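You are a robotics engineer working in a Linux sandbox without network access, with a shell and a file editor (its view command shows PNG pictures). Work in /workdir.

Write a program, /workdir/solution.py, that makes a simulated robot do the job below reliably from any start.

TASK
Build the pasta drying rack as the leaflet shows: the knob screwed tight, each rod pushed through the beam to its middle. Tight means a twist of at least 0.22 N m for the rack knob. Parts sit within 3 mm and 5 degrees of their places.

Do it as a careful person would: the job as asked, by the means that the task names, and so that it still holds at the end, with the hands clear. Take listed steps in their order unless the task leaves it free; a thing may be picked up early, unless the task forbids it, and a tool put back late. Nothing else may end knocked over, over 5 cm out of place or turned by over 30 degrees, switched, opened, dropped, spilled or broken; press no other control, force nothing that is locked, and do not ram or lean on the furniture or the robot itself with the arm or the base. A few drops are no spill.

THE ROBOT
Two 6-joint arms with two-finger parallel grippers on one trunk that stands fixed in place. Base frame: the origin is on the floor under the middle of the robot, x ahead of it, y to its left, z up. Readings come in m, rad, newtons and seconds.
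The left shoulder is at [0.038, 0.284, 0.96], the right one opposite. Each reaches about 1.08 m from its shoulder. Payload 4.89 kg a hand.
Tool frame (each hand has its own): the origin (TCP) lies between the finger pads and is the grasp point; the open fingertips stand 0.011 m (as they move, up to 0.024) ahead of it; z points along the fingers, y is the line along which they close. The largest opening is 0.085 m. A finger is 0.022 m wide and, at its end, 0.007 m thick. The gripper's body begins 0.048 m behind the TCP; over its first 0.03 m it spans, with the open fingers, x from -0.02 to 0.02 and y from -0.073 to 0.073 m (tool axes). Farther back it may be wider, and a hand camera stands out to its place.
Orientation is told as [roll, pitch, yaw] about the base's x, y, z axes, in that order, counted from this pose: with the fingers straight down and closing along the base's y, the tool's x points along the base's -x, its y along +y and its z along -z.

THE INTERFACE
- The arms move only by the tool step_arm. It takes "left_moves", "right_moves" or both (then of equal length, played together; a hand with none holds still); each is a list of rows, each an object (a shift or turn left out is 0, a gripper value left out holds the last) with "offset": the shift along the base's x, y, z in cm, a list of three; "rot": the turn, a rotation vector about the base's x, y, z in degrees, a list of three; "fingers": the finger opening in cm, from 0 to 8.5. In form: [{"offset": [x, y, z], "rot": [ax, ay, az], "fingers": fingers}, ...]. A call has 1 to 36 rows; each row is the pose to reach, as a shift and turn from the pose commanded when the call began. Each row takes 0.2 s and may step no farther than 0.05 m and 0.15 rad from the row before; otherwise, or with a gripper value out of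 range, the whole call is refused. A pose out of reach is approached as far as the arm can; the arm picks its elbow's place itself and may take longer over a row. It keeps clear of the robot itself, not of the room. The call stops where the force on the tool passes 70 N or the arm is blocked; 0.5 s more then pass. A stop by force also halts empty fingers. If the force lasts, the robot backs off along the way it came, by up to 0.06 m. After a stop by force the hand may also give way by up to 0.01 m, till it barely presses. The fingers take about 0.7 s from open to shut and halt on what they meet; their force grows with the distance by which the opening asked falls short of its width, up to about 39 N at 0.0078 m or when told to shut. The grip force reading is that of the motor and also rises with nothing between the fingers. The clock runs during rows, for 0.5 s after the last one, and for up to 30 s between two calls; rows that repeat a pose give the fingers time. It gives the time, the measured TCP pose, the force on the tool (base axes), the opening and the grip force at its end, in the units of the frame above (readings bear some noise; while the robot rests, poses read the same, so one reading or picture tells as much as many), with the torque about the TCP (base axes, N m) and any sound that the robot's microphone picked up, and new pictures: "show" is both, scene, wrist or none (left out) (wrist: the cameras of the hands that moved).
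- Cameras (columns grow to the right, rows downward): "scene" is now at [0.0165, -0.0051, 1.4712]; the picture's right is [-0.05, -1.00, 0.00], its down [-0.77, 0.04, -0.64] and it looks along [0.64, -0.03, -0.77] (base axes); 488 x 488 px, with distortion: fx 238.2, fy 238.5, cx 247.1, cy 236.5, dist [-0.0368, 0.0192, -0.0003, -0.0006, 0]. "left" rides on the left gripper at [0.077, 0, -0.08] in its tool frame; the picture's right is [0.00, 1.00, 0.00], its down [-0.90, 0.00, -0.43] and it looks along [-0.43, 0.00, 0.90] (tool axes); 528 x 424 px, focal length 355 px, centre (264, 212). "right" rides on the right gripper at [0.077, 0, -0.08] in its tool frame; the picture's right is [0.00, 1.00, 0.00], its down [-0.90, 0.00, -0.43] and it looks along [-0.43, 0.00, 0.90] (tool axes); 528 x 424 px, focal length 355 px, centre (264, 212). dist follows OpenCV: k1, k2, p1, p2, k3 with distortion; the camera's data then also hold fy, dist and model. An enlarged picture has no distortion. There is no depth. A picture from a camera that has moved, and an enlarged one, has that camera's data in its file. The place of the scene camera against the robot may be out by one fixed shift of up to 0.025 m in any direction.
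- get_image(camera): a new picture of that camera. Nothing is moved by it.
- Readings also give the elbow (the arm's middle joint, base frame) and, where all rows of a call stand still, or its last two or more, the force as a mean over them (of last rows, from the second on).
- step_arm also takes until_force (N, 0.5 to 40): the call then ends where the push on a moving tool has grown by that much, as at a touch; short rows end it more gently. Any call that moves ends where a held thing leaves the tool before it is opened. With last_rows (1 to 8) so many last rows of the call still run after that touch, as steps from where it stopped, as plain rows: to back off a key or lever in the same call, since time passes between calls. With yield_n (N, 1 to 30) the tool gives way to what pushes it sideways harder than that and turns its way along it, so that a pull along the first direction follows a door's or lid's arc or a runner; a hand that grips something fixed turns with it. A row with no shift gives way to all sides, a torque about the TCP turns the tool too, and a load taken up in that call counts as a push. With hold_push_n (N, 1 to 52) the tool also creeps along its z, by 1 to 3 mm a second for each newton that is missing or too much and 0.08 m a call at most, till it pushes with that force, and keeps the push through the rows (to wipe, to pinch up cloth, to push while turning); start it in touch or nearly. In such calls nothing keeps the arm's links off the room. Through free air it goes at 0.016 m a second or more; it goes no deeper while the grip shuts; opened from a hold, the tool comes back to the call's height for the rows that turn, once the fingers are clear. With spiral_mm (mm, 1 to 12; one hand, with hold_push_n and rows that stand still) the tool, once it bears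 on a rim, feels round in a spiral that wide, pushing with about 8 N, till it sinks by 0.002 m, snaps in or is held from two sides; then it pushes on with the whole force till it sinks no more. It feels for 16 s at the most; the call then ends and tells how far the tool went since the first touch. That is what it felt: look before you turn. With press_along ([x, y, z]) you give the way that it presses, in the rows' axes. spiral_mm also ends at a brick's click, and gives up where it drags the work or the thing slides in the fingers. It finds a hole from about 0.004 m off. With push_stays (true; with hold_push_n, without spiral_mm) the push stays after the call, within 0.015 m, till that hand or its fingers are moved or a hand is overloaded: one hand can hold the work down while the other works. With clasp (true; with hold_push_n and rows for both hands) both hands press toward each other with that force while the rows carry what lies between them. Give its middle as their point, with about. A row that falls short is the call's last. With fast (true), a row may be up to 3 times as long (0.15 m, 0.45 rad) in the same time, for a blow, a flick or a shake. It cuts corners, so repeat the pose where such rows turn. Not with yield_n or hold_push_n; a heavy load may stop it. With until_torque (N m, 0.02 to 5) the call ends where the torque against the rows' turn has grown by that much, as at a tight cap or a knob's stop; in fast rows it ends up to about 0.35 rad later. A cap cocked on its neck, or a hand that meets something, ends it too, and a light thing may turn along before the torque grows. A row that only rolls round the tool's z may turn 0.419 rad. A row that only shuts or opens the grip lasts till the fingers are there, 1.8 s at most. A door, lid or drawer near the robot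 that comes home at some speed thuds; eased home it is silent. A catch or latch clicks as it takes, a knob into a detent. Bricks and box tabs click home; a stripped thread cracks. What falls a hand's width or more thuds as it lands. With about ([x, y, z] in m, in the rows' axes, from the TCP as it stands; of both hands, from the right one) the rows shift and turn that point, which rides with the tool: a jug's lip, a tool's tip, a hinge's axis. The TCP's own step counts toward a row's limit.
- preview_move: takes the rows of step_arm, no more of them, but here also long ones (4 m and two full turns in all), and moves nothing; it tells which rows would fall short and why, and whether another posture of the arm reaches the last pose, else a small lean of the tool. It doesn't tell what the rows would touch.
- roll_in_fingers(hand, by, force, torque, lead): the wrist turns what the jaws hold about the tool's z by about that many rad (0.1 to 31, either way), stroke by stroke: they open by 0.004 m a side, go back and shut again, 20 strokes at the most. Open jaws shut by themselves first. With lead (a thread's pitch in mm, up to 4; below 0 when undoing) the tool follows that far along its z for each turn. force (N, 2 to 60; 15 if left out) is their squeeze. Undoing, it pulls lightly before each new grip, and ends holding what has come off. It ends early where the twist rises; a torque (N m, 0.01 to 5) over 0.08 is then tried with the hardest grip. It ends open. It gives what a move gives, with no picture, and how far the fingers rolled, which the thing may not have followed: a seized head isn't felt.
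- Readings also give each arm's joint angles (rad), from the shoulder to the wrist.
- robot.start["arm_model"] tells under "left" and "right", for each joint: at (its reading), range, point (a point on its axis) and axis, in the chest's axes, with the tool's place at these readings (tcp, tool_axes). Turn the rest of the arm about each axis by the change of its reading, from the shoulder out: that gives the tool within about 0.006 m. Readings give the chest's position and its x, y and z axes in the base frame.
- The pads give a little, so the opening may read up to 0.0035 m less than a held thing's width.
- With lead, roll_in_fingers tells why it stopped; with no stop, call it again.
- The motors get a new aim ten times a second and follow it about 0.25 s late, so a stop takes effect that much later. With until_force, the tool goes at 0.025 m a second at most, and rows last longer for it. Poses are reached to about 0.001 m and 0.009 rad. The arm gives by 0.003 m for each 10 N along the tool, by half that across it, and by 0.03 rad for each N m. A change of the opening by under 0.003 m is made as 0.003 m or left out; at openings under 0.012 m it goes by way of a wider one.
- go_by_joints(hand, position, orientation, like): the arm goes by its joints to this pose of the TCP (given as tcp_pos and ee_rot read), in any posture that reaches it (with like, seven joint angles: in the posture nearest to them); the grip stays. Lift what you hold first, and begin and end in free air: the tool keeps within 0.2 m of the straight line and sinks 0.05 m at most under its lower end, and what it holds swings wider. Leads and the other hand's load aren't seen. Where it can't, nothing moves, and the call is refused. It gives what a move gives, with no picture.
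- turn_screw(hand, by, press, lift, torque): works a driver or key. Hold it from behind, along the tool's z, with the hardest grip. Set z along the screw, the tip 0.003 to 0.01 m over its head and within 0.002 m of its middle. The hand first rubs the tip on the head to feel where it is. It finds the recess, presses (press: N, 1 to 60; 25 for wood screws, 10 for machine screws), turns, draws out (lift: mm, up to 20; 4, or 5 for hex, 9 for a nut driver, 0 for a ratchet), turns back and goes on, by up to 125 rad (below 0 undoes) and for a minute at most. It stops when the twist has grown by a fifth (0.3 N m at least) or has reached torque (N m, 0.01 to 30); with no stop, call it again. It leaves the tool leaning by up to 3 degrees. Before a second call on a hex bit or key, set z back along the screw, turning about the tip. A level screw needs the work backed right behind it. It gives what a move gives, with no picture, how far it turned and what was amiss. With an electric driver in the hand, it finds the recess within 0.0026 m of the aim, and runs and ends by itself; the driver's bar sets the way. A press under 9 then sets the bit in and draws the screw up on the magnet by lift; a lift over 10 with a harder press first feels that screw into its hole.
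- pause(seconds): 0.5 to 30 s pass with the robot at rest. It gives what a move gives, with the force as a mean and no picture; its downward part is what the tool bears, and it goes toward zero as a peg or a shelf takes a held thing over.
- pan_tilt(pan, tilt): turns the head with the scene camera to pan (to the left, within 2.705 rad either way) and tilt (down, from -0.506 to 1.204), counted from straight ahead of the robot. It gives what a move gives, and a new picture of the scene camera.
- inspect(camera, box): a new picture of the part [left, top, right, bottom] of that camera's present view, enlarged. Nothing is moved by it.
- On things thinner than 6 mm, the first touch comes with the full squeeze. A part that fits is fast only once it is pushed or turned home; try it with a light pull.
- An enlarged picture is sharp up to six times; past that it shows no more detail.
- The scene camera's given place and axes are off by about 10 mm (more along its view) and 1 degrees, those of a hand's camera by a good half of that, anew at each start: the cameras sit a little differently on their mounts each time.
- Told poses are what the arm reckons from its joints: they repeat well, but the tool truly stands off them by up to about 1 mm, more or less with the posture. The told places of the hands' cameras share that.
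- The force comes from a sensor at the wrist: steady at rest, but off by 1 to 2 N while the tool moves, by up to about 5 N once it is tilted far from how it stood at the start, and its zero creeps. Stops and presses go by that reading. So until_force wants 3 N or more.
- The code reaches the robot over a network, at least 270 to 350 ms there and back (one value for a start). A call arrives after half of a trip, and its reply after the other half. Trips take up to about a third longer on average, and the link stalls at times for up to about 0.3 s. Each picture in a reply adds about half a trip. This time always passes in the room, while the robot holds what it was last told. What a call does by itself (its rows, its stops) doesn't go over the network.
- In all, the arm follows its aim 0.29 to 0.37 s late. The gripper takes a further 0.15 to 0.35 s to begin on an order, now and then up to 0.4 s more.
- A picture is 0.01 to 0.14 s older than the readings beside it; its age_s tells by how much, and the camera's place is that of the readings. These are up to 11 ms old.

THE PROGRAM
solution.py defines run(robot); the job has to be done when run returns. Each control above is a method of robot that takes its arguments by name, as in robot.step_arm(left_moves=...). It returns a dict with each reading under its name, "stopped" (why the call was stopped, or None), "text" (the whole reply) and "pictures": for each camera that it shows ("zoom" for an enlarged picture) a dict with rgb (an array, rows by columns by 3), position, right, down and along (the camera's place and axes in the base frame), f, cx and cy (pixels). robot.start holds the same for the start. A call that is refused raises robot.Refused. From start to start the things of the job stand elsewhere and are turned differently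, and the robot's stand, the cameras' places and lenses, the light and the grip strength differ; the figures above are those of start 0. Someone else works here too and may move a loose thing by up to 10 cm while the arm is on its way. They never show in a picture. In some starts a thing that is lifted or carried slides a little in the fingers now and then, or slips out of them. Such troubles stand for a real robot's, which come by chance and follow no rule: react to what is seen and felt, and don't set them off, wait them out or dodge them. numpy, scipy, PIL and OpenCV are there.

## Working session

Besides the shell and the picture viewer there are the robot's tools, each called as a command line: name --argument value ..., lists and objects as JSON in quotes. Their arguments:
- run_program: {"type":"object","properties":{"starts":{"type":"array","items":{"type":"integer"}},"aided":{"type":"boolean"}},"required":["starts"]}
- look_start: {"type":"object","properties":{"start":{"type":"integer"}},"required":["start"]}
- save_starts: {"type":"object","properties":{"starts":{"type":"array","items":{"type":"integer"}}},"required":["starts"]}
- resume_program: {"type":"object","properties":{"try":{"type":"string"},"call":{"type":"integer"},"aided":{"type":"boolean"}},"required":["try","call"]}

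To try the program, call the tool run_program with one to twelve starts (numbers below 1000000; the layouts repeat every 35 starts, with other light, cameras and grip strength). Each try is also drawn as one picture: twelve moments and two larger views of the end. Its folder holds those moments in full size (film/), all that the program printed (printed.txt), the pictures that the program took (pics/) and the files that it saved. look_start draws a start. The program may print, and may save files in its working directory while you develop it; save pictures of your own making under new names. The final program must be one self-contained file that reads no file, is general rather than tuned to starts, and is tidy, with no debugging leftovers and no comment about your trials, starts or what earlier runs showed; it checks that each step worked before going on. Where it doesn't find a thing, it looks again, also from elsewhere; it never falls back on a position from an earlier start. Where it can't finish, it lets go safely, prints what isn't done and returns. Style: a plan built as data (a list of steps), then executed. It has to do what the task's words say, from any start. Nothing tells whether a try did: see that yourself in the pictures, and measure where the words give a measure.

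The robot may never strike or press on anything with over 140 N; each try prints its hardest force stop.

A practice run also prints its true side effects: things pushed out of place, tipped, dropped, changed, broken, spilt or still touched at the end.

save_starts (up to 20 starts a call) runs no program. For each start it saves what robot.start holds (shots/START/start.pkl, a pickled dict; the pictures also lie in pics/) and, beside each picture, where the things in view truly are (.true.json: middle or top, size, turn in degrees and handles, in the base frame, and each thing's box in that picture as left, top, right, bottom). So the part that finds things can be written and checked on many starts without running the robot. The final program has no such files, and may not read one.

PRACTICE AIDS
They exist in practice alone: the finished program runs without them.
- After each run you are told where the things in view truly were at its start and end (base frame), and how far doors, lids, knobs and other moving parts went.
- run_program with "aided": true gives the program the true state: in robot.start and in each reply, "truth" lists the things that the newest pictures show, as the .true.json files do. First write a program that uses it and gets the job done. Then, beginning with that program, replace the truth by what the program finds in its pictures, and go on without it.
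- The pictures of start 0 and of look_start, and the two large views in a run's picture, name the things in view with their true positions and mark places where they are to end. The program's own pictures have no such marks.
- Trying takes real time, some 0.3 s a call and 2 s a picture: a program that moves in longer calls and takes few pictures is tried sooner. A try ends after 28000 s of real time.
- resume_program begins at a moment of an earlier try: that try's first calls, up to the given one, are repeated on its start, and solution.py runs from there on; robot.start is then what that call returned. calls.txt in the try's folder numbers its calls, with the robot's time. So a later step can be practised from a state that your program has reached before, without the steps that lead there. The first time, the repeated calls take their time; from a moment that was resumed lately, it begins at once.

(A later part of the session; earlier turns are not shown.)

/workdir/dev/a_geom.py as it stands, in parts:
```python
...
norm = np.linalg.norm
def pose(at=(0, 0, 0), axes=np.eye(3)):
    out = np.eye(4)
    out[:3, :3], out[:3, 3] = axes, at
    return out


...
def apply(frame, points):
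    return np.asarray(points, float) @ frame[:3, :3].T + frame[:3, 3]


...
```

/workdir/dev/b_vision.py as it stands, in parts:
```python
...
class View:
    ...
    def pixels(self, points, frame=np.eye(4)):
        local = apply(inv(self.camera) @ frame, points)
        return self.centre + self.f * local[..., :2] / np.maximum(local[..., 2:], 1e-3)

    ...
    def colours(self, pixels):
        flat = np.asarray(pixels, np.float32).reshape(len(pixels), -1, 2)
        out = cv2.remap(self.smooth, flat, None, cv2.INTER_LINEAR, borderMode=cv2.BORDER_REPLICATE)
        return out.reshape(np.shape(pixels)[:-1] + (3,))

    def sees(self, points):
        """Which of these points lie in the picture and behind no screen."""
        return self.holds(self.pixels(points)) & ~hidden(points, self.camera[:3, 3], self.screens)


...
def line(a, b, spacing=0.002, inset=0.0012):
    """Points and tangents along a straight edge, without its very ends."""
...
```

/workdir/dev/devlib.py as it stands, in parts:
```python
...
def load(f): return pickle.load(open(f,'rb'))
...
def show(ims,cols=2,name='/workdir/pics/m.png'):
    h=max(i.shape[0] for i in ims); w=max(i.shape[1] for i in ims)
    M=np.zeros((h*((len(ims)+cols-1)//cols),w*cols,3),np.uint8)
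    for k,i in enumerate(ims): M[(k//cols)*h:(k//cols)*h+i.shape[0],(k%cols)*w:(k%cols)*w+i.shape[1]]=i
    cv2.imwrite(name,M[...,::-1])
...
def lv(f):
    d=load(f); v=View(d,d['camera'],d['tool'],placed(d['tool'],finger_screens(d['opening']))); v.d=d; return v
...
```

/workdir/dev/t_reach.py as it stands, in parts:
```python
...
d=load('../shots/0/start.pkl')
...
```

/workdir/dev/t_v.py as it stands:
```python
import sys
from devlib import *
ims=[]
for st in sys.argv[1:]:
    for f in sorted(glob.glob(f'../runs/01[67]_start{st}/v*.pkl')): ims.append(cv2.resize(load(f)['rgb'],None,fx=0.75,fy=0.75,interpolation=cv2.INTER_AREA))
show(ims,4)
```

View /workdir/pics/m.png

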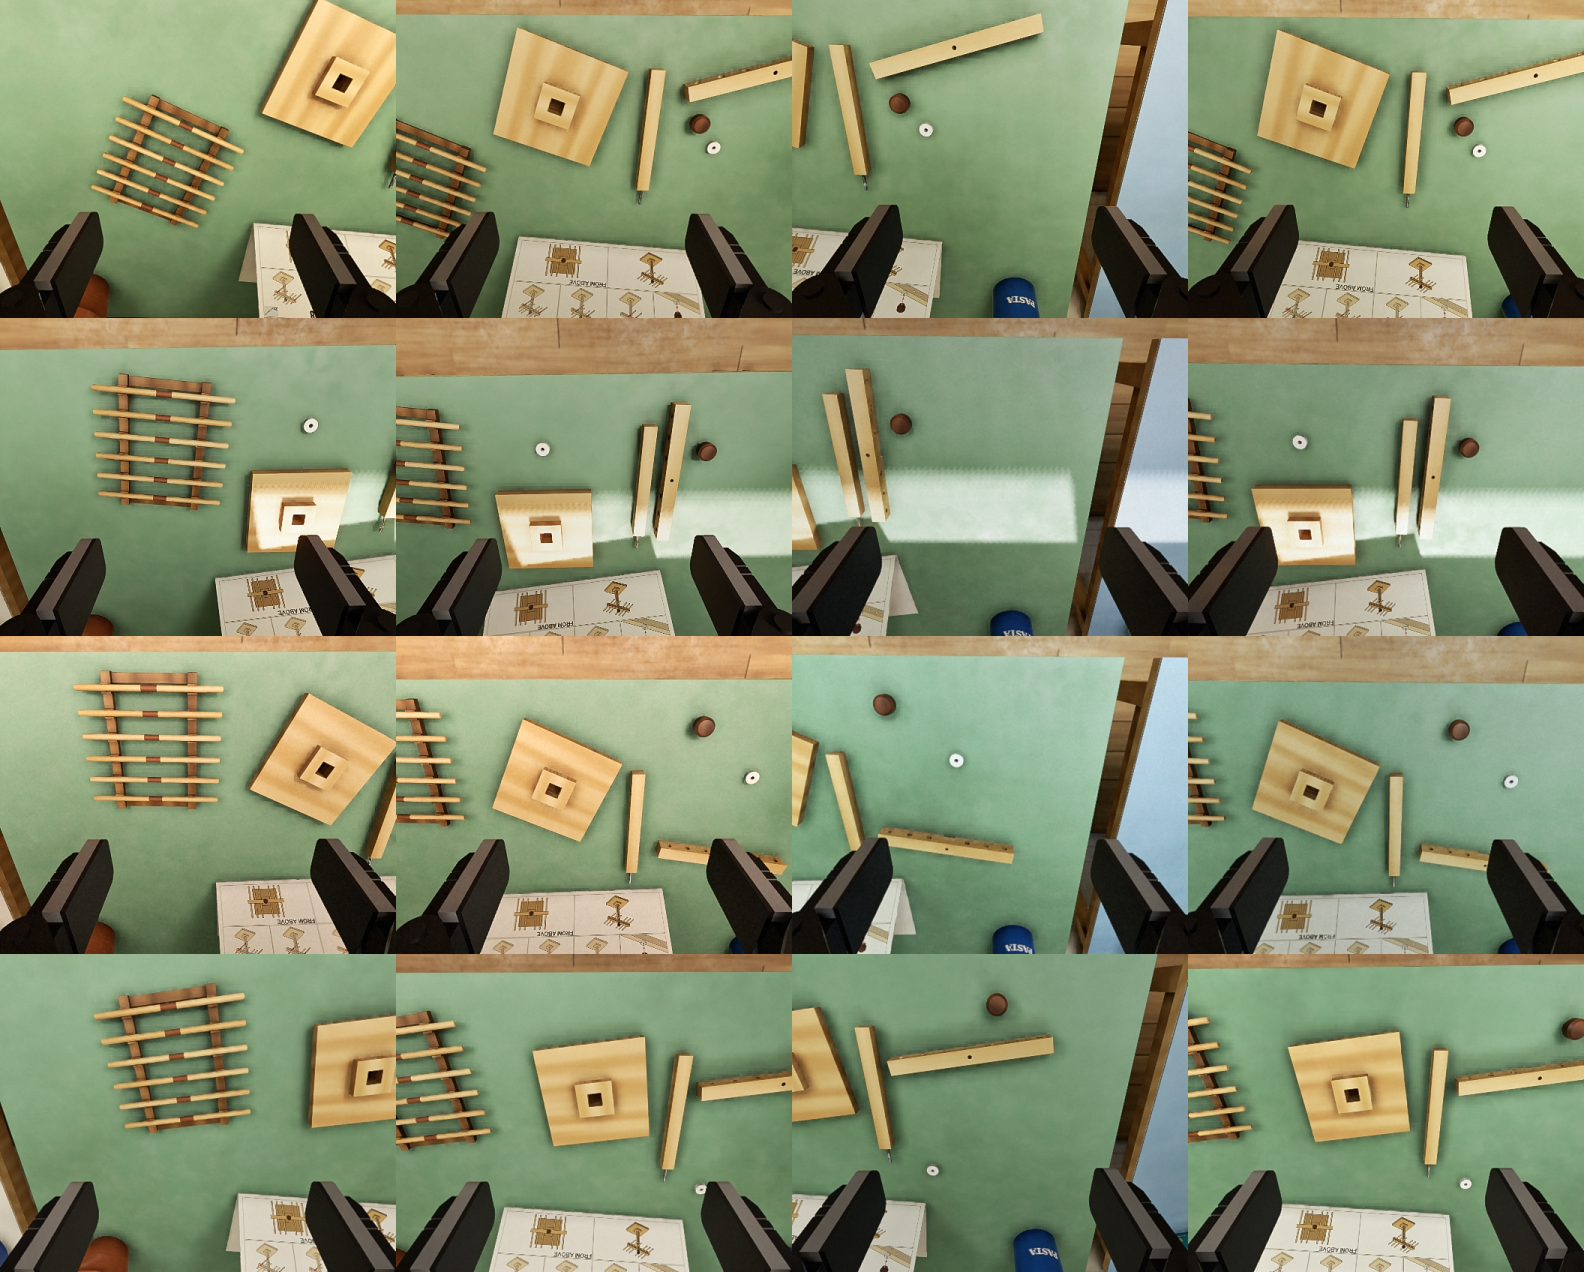

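run_program --starts '[10,11,12,13,14,15,16,17,18,19]' --aided true

```text
start 10: the program ran to its end; ended at 61 s after 28 calls; force stops 0; side effects: none; picture: runs/017_start10/film.png
truly, at the start (base frame, m): pasta rack base middle [0.886, -0.005, 0.758], turned 52.0 degrees; rack post middle [0.896, 0.16, 0.752], turned -89.0 degrees; rack beam middle [0.827, 0.272, 0.755], turned -24.0 degrees; drying rod middle [0.746, -0.291, 0.757], turned -1.0 degrees; drying rod middle [0.786, -0.292, 0.757], turned -1.0 degrees; drying rod middle [0.826, -0.293, 0.757], turned -1.0 degrees; drying rod middle [0.866, -0.294, 0.757], turned -1.0 degrees; drying rod middle [0.906, -0.295, 0.757], turned -1.0 degrees; drying rod middle [0.946, -0.296, 0.757], turned -1.0 degrees; rack knob middle [0.807, 0.423, 0.753], turned 122.0 degrees; rod rest middle [0.847, -0.293, 0.748], turned -91.0 degrees
truly, at the end (base frame, m): pasta rack base middle [0.886, -0.005, 0.758], turned 52.0 degrees; rack post middle [0.896, 0.16, 0.752], turned -89.0 degrees; rack beam middle [0.827, 0.272, 0.755], turned -24.0 degrees; spacer ring middle [1.067, 0.251, 0.744], turned 64.0 degrees; drying rod middle [0.746, -0.291, 0.757], turned -1.0 degrees; drying rod middle [0.786, -0.292, 0.757], turned -1.0 degrees; drying rod middle [0.826, -0.293, 0.757], turned -1.0 degrees; drying rod middle [0.866, -0.294, 0.757], turned -1.0 degrees; drying rod middle [0.906, -0.295, 0.757], turned -1.0 degrees; drying rod middle [0.946, -0.296, 0.757], turned -1.0 degrees; rack knob middle [0.807, 0.423, 0.753], turned 122.0 degrees
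0.95 0.99

start 11: the program ran to its end; ended at 62 s after 28 calls; force stops 0; side effects: none; picture: runs/017_start11/film.png
truly, at the start (base frame, m): pasta rack base middle [0.789, -0.003, 0.758], turned 63.0 degrees; rack post middle [0.841, 0.158, 0.752], turned -90.0 degrees; rack beam middle [0.844, 0.229, 0.755], turned 172.0 degrees; spacer ring middle [1.005, 0.045, 0.744], turned -158.0 degrees; drying rod middle [0.792, -0.296, 0.757], turned -6.0 degrees; drying rod middle [0.832, -0.3, 0.757], turned -6.0 degrees; drying rod middle [0.872, -0.304, 0.757], turned -6.0 degrees; drying rod middle [0.911, -0.308, 0.757], turned -6.0 degrees; drying rod middle [0.951, -0.312, 0.757], turned -6.0 degrees; drying rod middle [0.991, -0.316, 0.757], turned -6.0 degrees; rack knob middle [0.775, 0.348, 0.753], turned -53.0 degrees
truly, at the end (base frame, m): pasta rack base middle [0.789, -0.003, 0.758], turned 63.0 degrees; rack post middle [0.841, 0.158, 0.752], turned -90.0 degrees; rack beam middle [0.844, 0.229, 0.755], turned 172.0 degrees; spacer ring middle [1.005, 0.045, 0.744], turned -158.0 degrees; drying rod middle [0.792, -0.296, 0.757], turned -6.0 degrees; drying rod middle [0.832, -0.3, 0.757], turned -6.0 degrees; drying rod middle [0.872, -0.304, 0.757], turned -6.0 degrees; drying rod middle [0.911, -0.308, 0.757], turned -6.0 degrees; drying rod middle [0.951, -0.312, 0.757], turned -6.0 degrees; drying rod middle [0.991, -0.316, 0.757], turned -6.0 degrees; rack knob middle [0.775, 0.348, 0.753], turned -53.0 degrees
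1.00 0.99

start 12: the program ran to its end; ended at 64 s after 28 calls; force stops 0; side effects: none; picture: runs/017_start12/film.png
truly, at the start (base frame, m): pasta rack base middle [0.906, -0.021, 0.758], turned -1.0 degrees; rack post middle [0.889, 0.133, 0.752], turned -91.0 degrees; rack beam middle [0.652, 0.047, 0.755], turned -92.0 degrees; spacer ring middle [0.92, 0.334, 0.744], turned 100.0 degrees; drying rod middle [0.733, -0.397, 0.757], turned 16.0 degrees; drying rod middle [0.772, -0.385, 0.757], turned 16.0 degrees; drying rod middle [0.81, -0.374, 0.757], turned 16.0 degrees; drying rod middle [0.849, -0.363, 0.757], turned 16.0 degrees; drying rod middle [0.887, -0.352, 0.757], turned 16.0 degrees; drying rod middle [0.925, -0.34, 0.757], turned 16.0 degrees; rack knob middle [0.668, 0.264, 0.753], turned 4.0 degrees; rod rest middle [0.83, -0.368, 0.748], turned -74.0 degrees
truly, at the end (base frame, m): pasta rack base middle [0.906, -0.021, 0.758], turned -1.0 degrees; rack post middle [0.889, 0.133, 0.752], turned -91.0 degrees; rack beam middle [0.652, 0.047, 0.755], turned -92.0 degrees; spacer ring middle [0.92, 0.334, 0.744], turned 100.0 degrees; drying rod middle [0.733, -0.397, 0.757], turned 16.0 degrees; drying rod middle [0.772, -0.385, 0.757], turned 16.0 degrees; drying rod middle [0.81, -0.374, 0.757], turned 16.0 degrees; drying rod middle [0.849, -0.363, 0.757], turned 16.0 degrees; drying rod middle [0.887, -0.352, 0.757], turned 16.0 degrees; drying rod middle [0.925, -0.34, 0.757], turned 16.0 degrees; rack knob middle [0.668, 0.264, 0.753], turned 4.0 degrees
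1.00 0.98

start 13: the program ran to its end; ended at 64 s after 28 calls; force stops 0; side effects: none; picture: runs/017_start13/film.png
truly, at the start (base frame, m): pasta rack base middle [0.893, -0.08, 0.758], turned -99.0 degrees; rack post middle [0.84, 0.09, 0.752], turned -101.0 degrees; rack beam middle [0.93, 0.377, 0.755], turned 84.0 degrees; spacer ring middle [0.842, 0.223, 0.744], turned -17.0 degrees; drying rod middle [0.702, -0.382, 0.757], turned 11.0 degrees; drying rod middle [0.741, -0.374, 0.757], turned 11.0 degrees; drying rod middle [0.78, -0.367, 0.757], turned 11.0 degrees; drying rod middle [0.819, -0.36, 0.757], turned 11.0 degrees; drying rod middle [0.859, -0.352, 0.757], turned 11.0 degrees; drying rod middle [0.898, -0.345, 0.757], turned 11.0 degrees; rack knob middle [0.688, 0.182, 0.753], turned -97.0 degrees; rod rest middle [0.8, -0.363, 0.748], turned -79.0 degrees
truly, at the end (base frame, m): pasta rack base middle [0.893, -0.08, 0.758], turned -99.0 degrees; rack post middle [0.84, 0.09, 0.752], turned -101.0 degrees; rack beam middle [0.93, 0.377, 0.755], turned 84.0 degrees; spacer ring middle [0.842, 0.223, 0.744], turned -17.0 degrees; drying rod middle [0.702, -0.382, 0.757], turned 11.0 degrees; drying rod middle [0.741, -0.374, 0.757], turned 11.0 degrees; drying rod middle [0.78, -0.367, 0.757], turned 11.0 degrees; drying rod middle [0.819, -0.36, 0.757], turned 11.0 degrees; drying rod middle [0.859, -0.352, 0.757], turned 11.0 degrees; drying rod middle [0.898, -0.345, 0.757], turned 11.0 degrees; rack knob middle [0.688, 0.182, 0.753], turned -97.0 degrees
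0.84 0.99

start 14: the program ran to its end; ended at 65 s after 28 calls; force stops 0; side effects: none; picture: runs/017_start14/film.png
truly, at the start (base frame, m): pasta rack base middle [0.9, -0.003, 0.758], turned 55.0 degrees; rack post middle [0.877, 0.187, 0.752], turned -78.0 degrees; rack beam middle [0.785, 0.43, 0.755], turned 26.0 degrees; spacer ring middle [0.666, 0.256, 0.744], turned 93.0 degrees; drying rod middle [0.688, -0.316, 0.757], turned -5.0 degrees; drying rod middle [0.728, -0.319, 0.757], turned -5.0 degrees; drying rod middle [0.768, -0.322, 0.757], turned -5.0 degrees; drying rod middle [0.808, -0.326, 0.757], turned -5.0 degrees; drying rod middle [0.848, -0.329, 0.757], turned -5.0 degrees; drying rod middle [0.888, -0.332, 0.757], turned -5.0 degrees; rack knob middle [0.71, -0.018, 0.753], turned 101.0 degrees; rod rest middle [0.788, -0.324, 0.748], turned -95.0 degrees
truly, at the end (base frame, m): pasta rack base middle [0.9, -0.003, 0.758], turned 55.0 degrees; rack post middle [0.877, 0.187, 0.752], turned -78.0 degrees; rack beam middle [0.785, 0.43, 0.755], turned 26.0 degrees; spacer ring middle [0.666, 0.256, 0.744], turned 93.0 degrees; drying rod middle [0.688, -0.316, 0.757], turned -5.0 degrees; drying rod middle [0.728, -0.319, 0.757], turned -5.0 degrees; drying rod middle [0.768, -0.322, 0.757], turned -5.0 degrees; drying rod middle [0.808, -0.326, 0.757], turned -5.0 degrees; drying rod middle [0.848, -0.329, 0.757], turned -5.0 degrees; drying rod middle [0.888, -0.332, 0.757], turned -5.0 degrees; rack knob middle [0.71, -0.018, 0.753], turned 101.0 degrees
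1.00 0.98

start 15: the program ran to its end; ended at 62 s after 28 calls; force stops 0; side effects: none; picture: runs/017_start15/film.png
truly, at the start (base frame, m): pasta rack base middle [0.867, -0.024, 0.758], turned 85.0 degrees; rack post middle [0.844, 0.123, 0.752], turned -89.0 degrees; rack beam middle [0.878, 0.22, 0.755], turned -13.0 degrees; spacer ring middle [0.676, 0.212, 0.744], turned 4.0 degrees; drying rod middle [0.724, -0.381, 0.757], turned 15.0 degrees; drying rod middle [0.763, -0.37, 0.757], turned 15.0 degrees; drying rod middle [0.801, -0.36, 0.757], turned 15.0 degrees; drying rod middle [0.84, -0.349, 0.757], turned 15.0 degrees; drying rod middle [0.878, -0.338, 0.757], turned 15.0 degrees; drying rod middle [0.917, -0.328, 0.757], turned 15.0 degrees; rack knob middle [0.823, 0.354, 0.753], turned 49.0 degrees; rod rest middle [0.821, -0.354, 0.748], turned -75.0 degrees
truly, at the end (base frame, m): pasta rack base middle [0.867, -0.024, 0.758], turned 85.0 degrees; rack post middle [0.844, 0.123, 0.752], turned -89.0 degrees; rack beam middle [0.878, 0.22, 0.755], turned -13.0 degrees; spacer ring middle [0.676, 0.212, 0.744], turned 4.0 degrees; drying rod middle [0.724, -0.381, 0.757], turned 15.0 degrees; drying rod middle [0.763, -0.37, 0.757], turned 15.0 degrees; drying rod middle [0.801, -0.36, 0.757], turned 15.0 degrees; drying rod middle [0.84, -0.349, 0.757], turned 15.0 degrees; drying rod middle [0.878, -0.338, 0.757], turned 15.0 degrees; drying rod middle [0.917, -0.328, 0.757], turned 15.0 degrees; rack knob middle [0.823, 0.354, 0.753], turned 49.0 degrees
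0.92 1.00

start 16: the program ran to its end; ended at 61 s after 28 calls; force stops 0; side effects: none; picture: runs/017_start16/film.png
truly, at the start (base frame, m): pasta rack base middle [0.856, 0.065, 0.758], turned -3.0 degrees; rack post middle [0.905, 0.223, 0.752], turned -90.0 degrees; rack beam middle [0.85, 0.294, 0.755], turned -7.0 degrees; spacer ring middle [1.036, 0.398, 0.744], turned -57.0 degrees; drying rod middle [0.816, -0.291, 0.757], turned 28.0 degrees; drying rod middle [0.852, -0.272, 0.757], turned 28.0 degrees; drying rod middle [0.887, -0.253, 0.757], turned 28.0 degrees; drying rod middle [0.922, -0.235, 0.757], turned 28.0 degrees; drying rod middle [0.958, -0.216, 0.757], turned 28.0 degrees; drying rod middle [0.993, -0.197, 0.757], turned 28.0 degrees; rack knob middle [0.714, 0.097, 0.753], turned -27.0 degrees; rod rest middle [0.905, -0.244, 0.748], turned -62.0 degrees
truly, at the end (base frame, m): pasta rack base middle [0.856, 0.065, 0.758], turned -3.0 degrees; rack post middle [0.905, 0.223, 0.752], turned -90.0 degrees; rack beam middle [0.85, 0.294, 0.755], turned -7.0 degrees; spacer ring middle [1.036, 0.398, 0.744], turned -57.0 degrees; drying rod middle [0.816, -0.291, 0.757], turned 28.0 degrees; drying rod middle [0.852, -0.272, 0.757], turned 28.0 degrees; drying rod middle [0.887, -0.253, 0.757], turned 28.0 degrees; drying rod middle [0.922, -0.235, 0.757], turned 28.0 degrees; drying rod middle [0.958, -0.216, 0.757], turned 28.0 degrees; drying rod middle [0.993, -0.197, 0.757], turned 28.0 degrees; rack knob middle [0.714, 0.097, 0.753], turned -27.0 degrees
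0.96 1.00

start 17: the program ran to its end; ended at 64 s after 28 calls; force stops 0; side effects: none; picture: runs/017_start17/film.png
truly, at the start (base frame, m): pasta rack base middle [0.91, 0.051, 0.758], turned -114.0 degrees; rack post middle [0.846, 0.208, 0.752], turned -91.0 degrees; rack beam middle [0.682, 0.004, 0.755], turned -94.0 degrees; spacer ring middle [0.787, 0.406, 0.744], turned -13.0 degrees; drying rod middle [0.715, -0.274, 0.757], turned 11.0 degrees; drying rod middle [0.754, -0.266, 0.757], turned 11.0 degrees; drying rod middle [0.793, -0.259, 0.757], turned 11.0 degrees; drying rod middle [0.833, -0.251, 0.757], turned 11.0 degrees; drying rod middle [0.872, -0.244, 0.757], turned 11.0 degrees; drying rod middle [0.911, -0.237, 0.757], turned 11.0 degrees; rack knob middle [0.872, 0.341, 0.753], turned 95.0 degrees; rod rest middle [0.814, -0.255, 0.748], turned -79.0 degrees
truly, at the end (base frame, m): pasta rack base middle [0.91, 0.051, 0.758], turned -114.0 degrees; rack post middle [0.846, 0.208, 0.752], turned -91.0 degrees; rack beam middle [0.682, 0.004, 0.755], turned -94.0 degrees; spacer ring middle [0.787, 0.406, 0.744], turned -13.0 degrees; drying rod middle [0.715, -0.274, 0.757], turned 11.0 degrees; drying rod middle [0.754, -0.266, 0.757], turned 11.0 degrees; drying rod middle [0.793, -0.259, 0.757], turned 11.0 degrees; drying rod middle [0.833, -0.251, 0.757], turned 11.0 degrees; drying rod middle [0.872, -0.244, 0.757], turned 11.0 degrees; drying rod middle [0.911, -0.237, 0.757], turned 11.0 degrees; rack knob middle [0.872, 0.341, 0.753], turned 95.0 degrees
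0.96 1.00

start 18: the program ran to its end; ended at 64 s after 28 calls; force stops 0; side effects: none; picture: runs/017_start18/film.png
truly, at the start (base frame, m): pasta rack base middle [0.913, -0.154, 0.758], turned 158.0 degrees; rack post middle [0.875, 0.001, 0.752], turned -89.0 degrees; rack beam middle [0.94, 0.096, 0.755], turned 0.0 degrees; spacer ring middle [0.766, 0.051, 0.744], turned 162.0 degrees; drying rod middle [0.753, -0.483, 0.757], turned 22.0 degrees; drying rod middle [0.79, -0.468, 0.757], turned 22.0 degrees; drying rod middle [0.827, -0.453, 0.757], turned 22.0 degrees; drying rod middle [0.864, -0.438, 0.757], turned 22.0 degrees; drying rod middle [0.901, -0.422, 0.757], turned 22.0 degrees; drying rod middle [0.938, -0.407, 0.757], turned 22.0 degrees; rack knob middle [0.895, 0.268, 0.753], turned 72.0 degrees; rod rest middle [0.846, -0.445, 0.748], turned -68.0 degrees
truly, at the end (base frame, m): pasta rack base middle [0.913, -0.154, 0.758], turned 158.0 degrees; rack post middle [0.875, 0.001, 0.752], turned -89.0 degrees; rack beam middle [0.94, 0.096, 0.755], turned 0.0 degrees; spacer ring middle [0.766, 0.051, 0.744], turned 162.0 degrees; drying rod middle [0.753, -0.483, 0.757], turned 22.0 degrees; drying rod middle [0.79, -0.468, 0.757], turned 22.0 degrees; drying rod middle [0.827, -0.453, 0.757], turned 22.0 degrees; drying rod middle [0.864, -0.438, 0.757], turned 22.0 degrees; drying rod middle [0.901, -0.422, 0.757], turned 22.0 degrees; drying rod middle [0.938, -0.407, 0.757], turned 22.0 degrees; rack knob middle [0.895, 0.268, 0.753], turned 72.0 degrees
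0.99 0.99

start 19: the program ran to its end; ended at 61 s after 28 calls; force stops 0; side effects: none; picture: runs/017_start19/film.png
truly, at the start (base frame, m): pasta rack base middle [0.827, -0.057, 0.758], turned -3.0 degrees; rack post middle [0.822, 0.08, 0.752], turned -93.0 degrees; rack beam middle [0.823, 0.158, 0.755], turned 1.0 degrees; spacer ring middle [0.834, 0.204, 0.744], turned -71.0 degrees; drying rod middle [0.683, -0.367, 0.757], turned -2.0 degrees; drying rod middle [0.723, -0.368, 0.757], turned -2.0 degrees; drying rod middle [0.762, -0.37, 0.757], turned -2.0 degrees; drying rod middle [0.802, -0.371, 0.757], turned -2.0 degrees; drying rod middle [0.842, -0.372, 0.757], turned -2.0 degrees; drying rod middle [0.882, -0.374, 0.757], turned -2.0 degrees; rack knob middle [0.801, 0.295, 0.753], turned 48.0 degrees; rod rest middle [0.783, -0.37, 0.748], turned -92.0 degrees
truly, at the end (base frame, m): pasta rack base middle [0.827, -0.057, 0.758], turned -3.0 degrees; rack post middle [0.822, 0.08, 0.752], turned -93.0 degrees; rack beam middle [0.823, 0.158, 0.755], turned 1.0 degrees; spacer ring middle [0.834, 0.204, 0.744], turned -71.0 degrees; drying rod middle [0.683, -0.367, 0.757], turned -2.0 degrees; drying rod middle [0.723, -0.368, 0.757], turned -2.0 degrees; drying rod middle [0.762, -0.37, 0.757], turned -2.0 degrees; drying rod middle [0.802, -0.371, 0.757], turned -2.0 degrees; drying rod middle [0.842, -0.372, 0.757], turned -2.0 degrees; drying rod middle [0.882, -0.374, 0.757], turned -2.0 degrees; rack knob middle [0.801, 0.295, 0.753], turned 48.0 degrees
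0.98 0.97
```

```bash
cd /workdir/dev; ls ../runs | tail -22 | tr '\n' ' '; python t_v.py 18 14 10 16
```

```text
014_start0 015_start0 016_start0 016_start1 016_start2 016_start3 016_start4 016_start5 016_start6 016_start7 016_start8 016_start9 017_start10 017_start11 017_start12 017_start13 017_start14 017_start15 017_start16 017_start17 017_start18 017_start19 
```

View /workdir/pics/m.png

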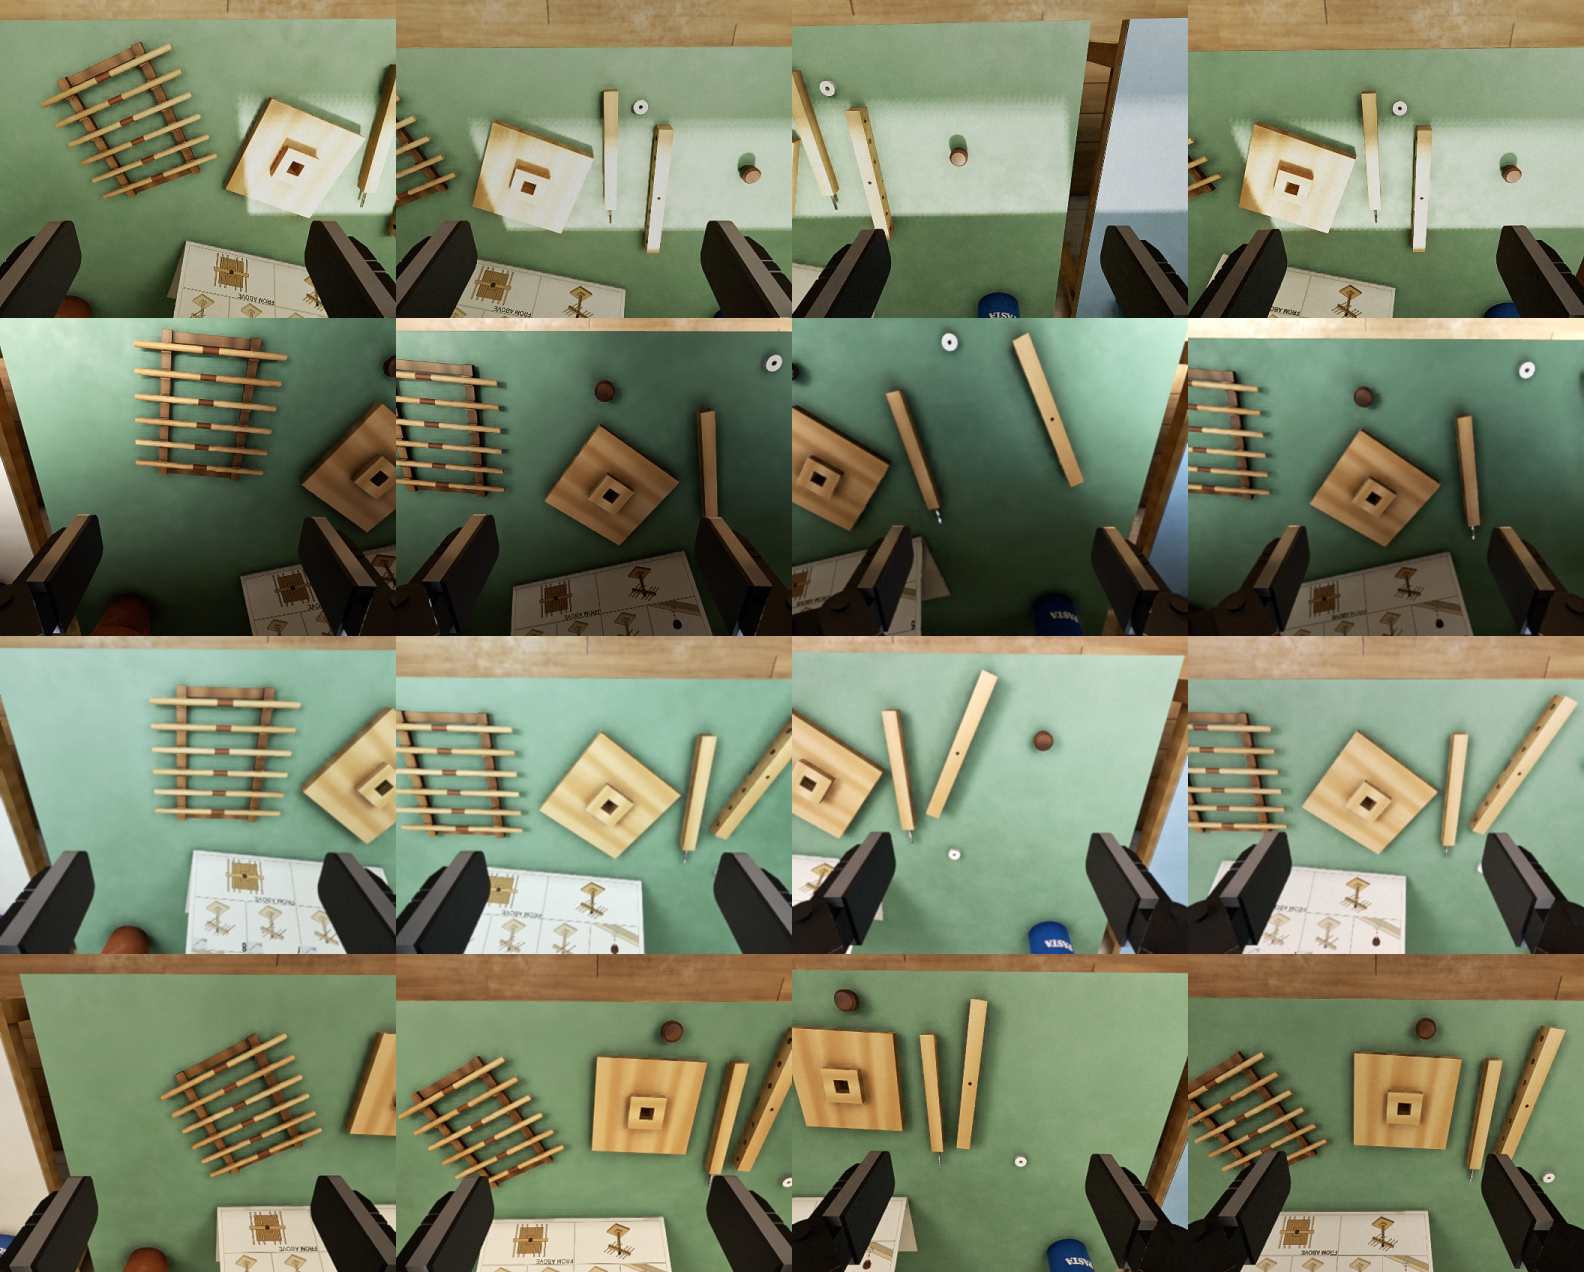

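```bash
cd /workdir/dev; cat > t_top.py <<'E'
import sys
from devlib import *
def views(st): return [lv(f) for f in sorted(glob.glob(f'../runs/01[67]_start{st}/v*.pkl'))]
CELL=0.002
gx,gy=np.meshgrid(np.arange(0.5,1.25,CELL),np.arange(-0.7,0.7,CELL),indexing='ij')
def top(vs,z):
    P=np.stack([gx,gy,np.full_like(gx,z)],-1)
    best=np.full(gx.shape,9.); out=np.zeros(gx.shape+(3,),np.float32)
    for v in vs:
        ok=v.sees(P.reshape(-1,3)).reshape(gx.shape); d=norm(P-v.camera[:3,3],axis=2)
        use=ok&(d<best); best[use]=d[use]; out[use]=v.colours(v.pixels(P))[use]
    return out
if __name__=='__main__':
  ims=[]
  for st in sys.argv[1:]:
    t=top(views(st),0.74); r=(t[...,0]-t[...,1])/(t[...,0]+t[...,1]+10)
    m=np.zeros(t.shape,np.uint8); m[...,0]=np.clip(128+r*2000,0,255); m[...,1]=np.clip(128-r*2000,0,255); m[...,2]=128
    ims+=[t.astype(np.uint8)[::-1,::-1],m[::-1,::-1]]
  show(ims,2)
E
python t_top.py 2 18 14 10
```

```text
(no output)
```

View /workdir/pics/m.png

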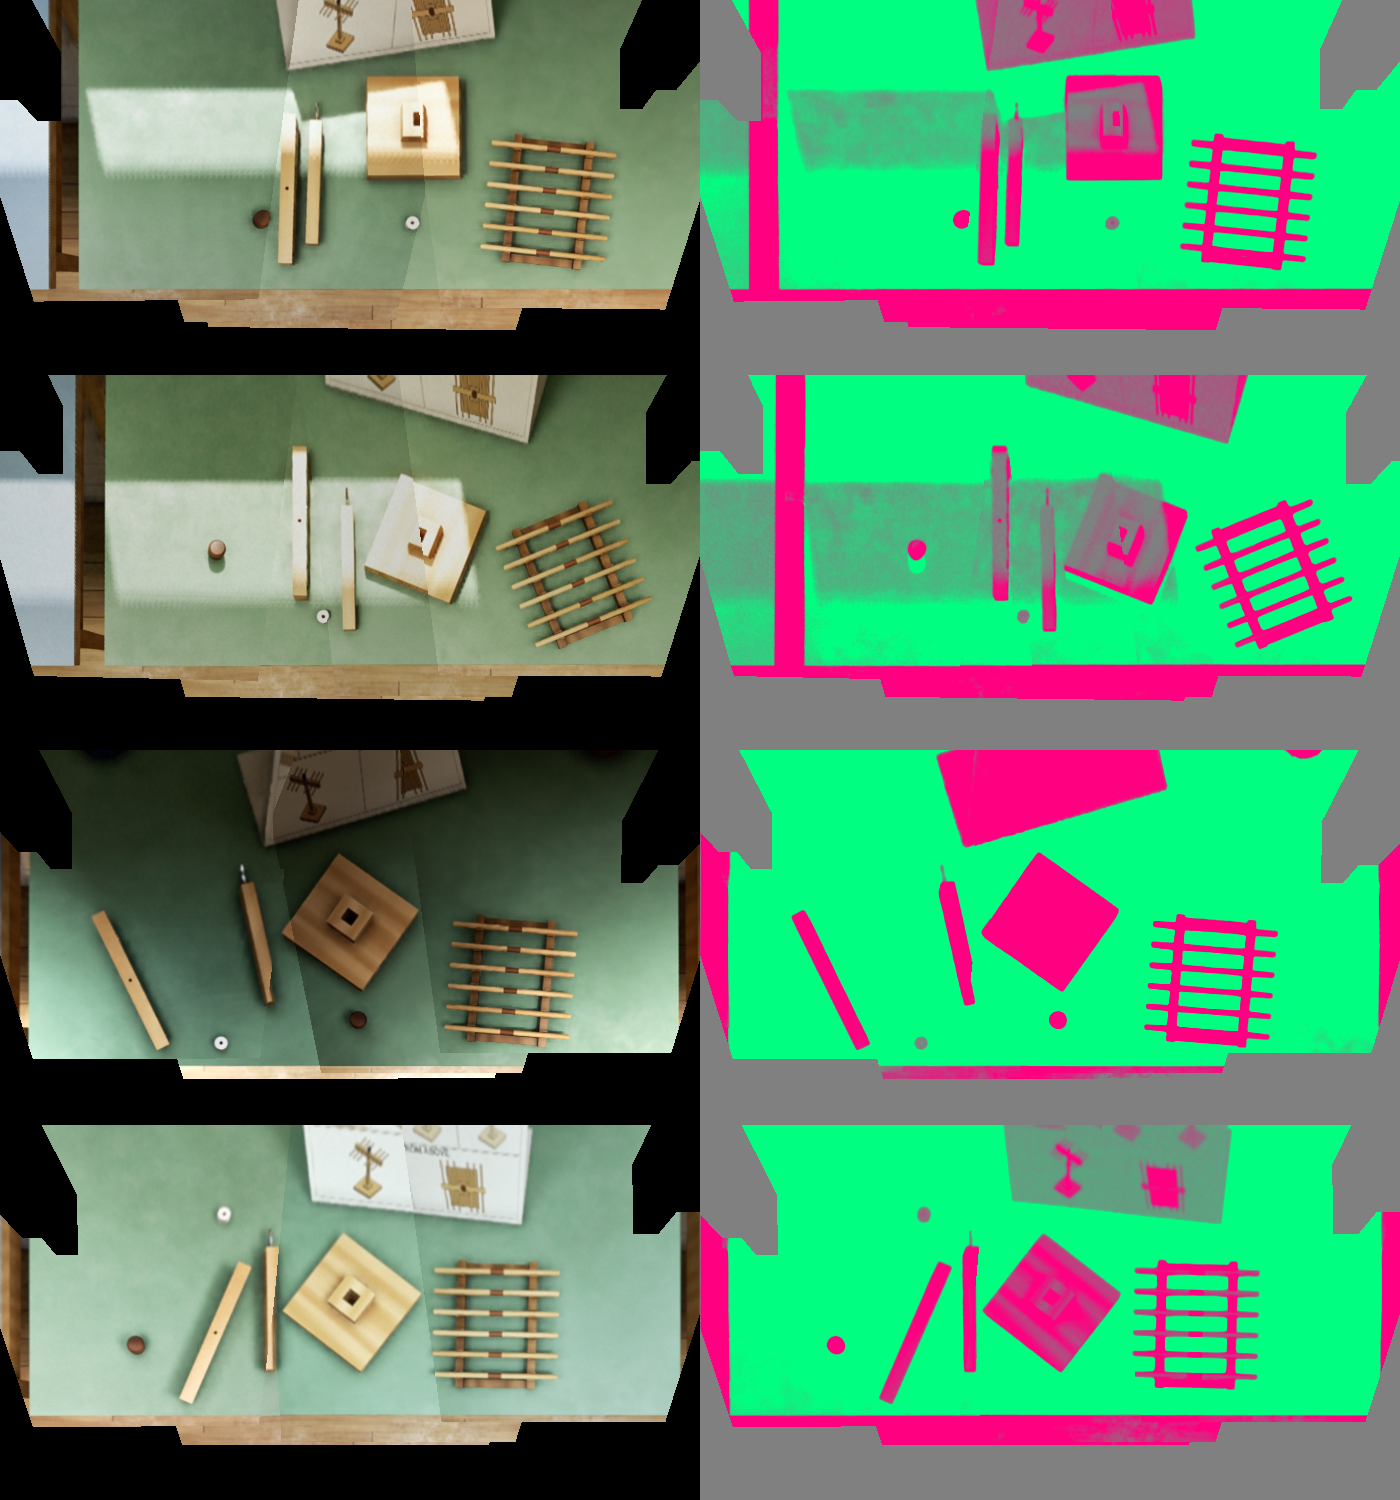

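```bash
cd /workdir/dev; python - <<'E'
from t_top import *
T=json.load(open('../shots/3/pics/000_scene.true.json'))['things']
print([t for t in T if t['name'] in('rod rest','leaflet')])
vs=views(3); v=vs[0]
F=pose((0.851,-0.355,0.74))
g=np.stack(np.meshgrid(np.arange(-0.15,0.15,0.0004),np.arange(-0.15,0.15,0.0004),indexing='ij'),-1)
ims=[]
for z in (0.012,0.006):
    P=apply(F,np.dstack([g,np.full(g.shape[:2],z)])); im=v.colours(v.pixels(P)).astype(np.uint8)
    for k in range(-14,15,2):
        p=int((k/100+0.15)/0.0004); cv2.line(im,(p,0),(p,12),(255,0,255)); cv2.line(im,(0,p),(12,p),(255,0,255)); cv2.putText(im,str(k),(p-8,25),0,0.4,(0,0,0)); cv2.putText(im,str(k),(14,p+4),0,0.4,(0,0,0))
    ims.append(im)
show(ims,2)
E
ls ../runs/014_start0/*.jpg ../runs/015_start0/ | head -30
```

```text
[{'name': 'rod rest', 'centre': [0.851, -0.355, 0.748], 'size': [0.156, 0.25, 0.017], 'yaw': -90.0, 'tilt': 0, 'foot_top_z': [0.74, 0.757], 'box': [288, 198, 332, 234]}]
../runs/014_start0/f135_001_rod.jpg
../runs/014_start0/f139_002_rod.jpg
../runs/014_start0/f143_003_rod.jpg
../runs/014_start0/f143_004_beam.jpg
../runs/014_start0/f147_005_rod.jpg
../runs/014_start0/f147_006_beam.jpg

../runs/015_start0/:
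calls.txt
film
film.png
log.txt
pics
printed.txt
solution.py
v177.pkl
```

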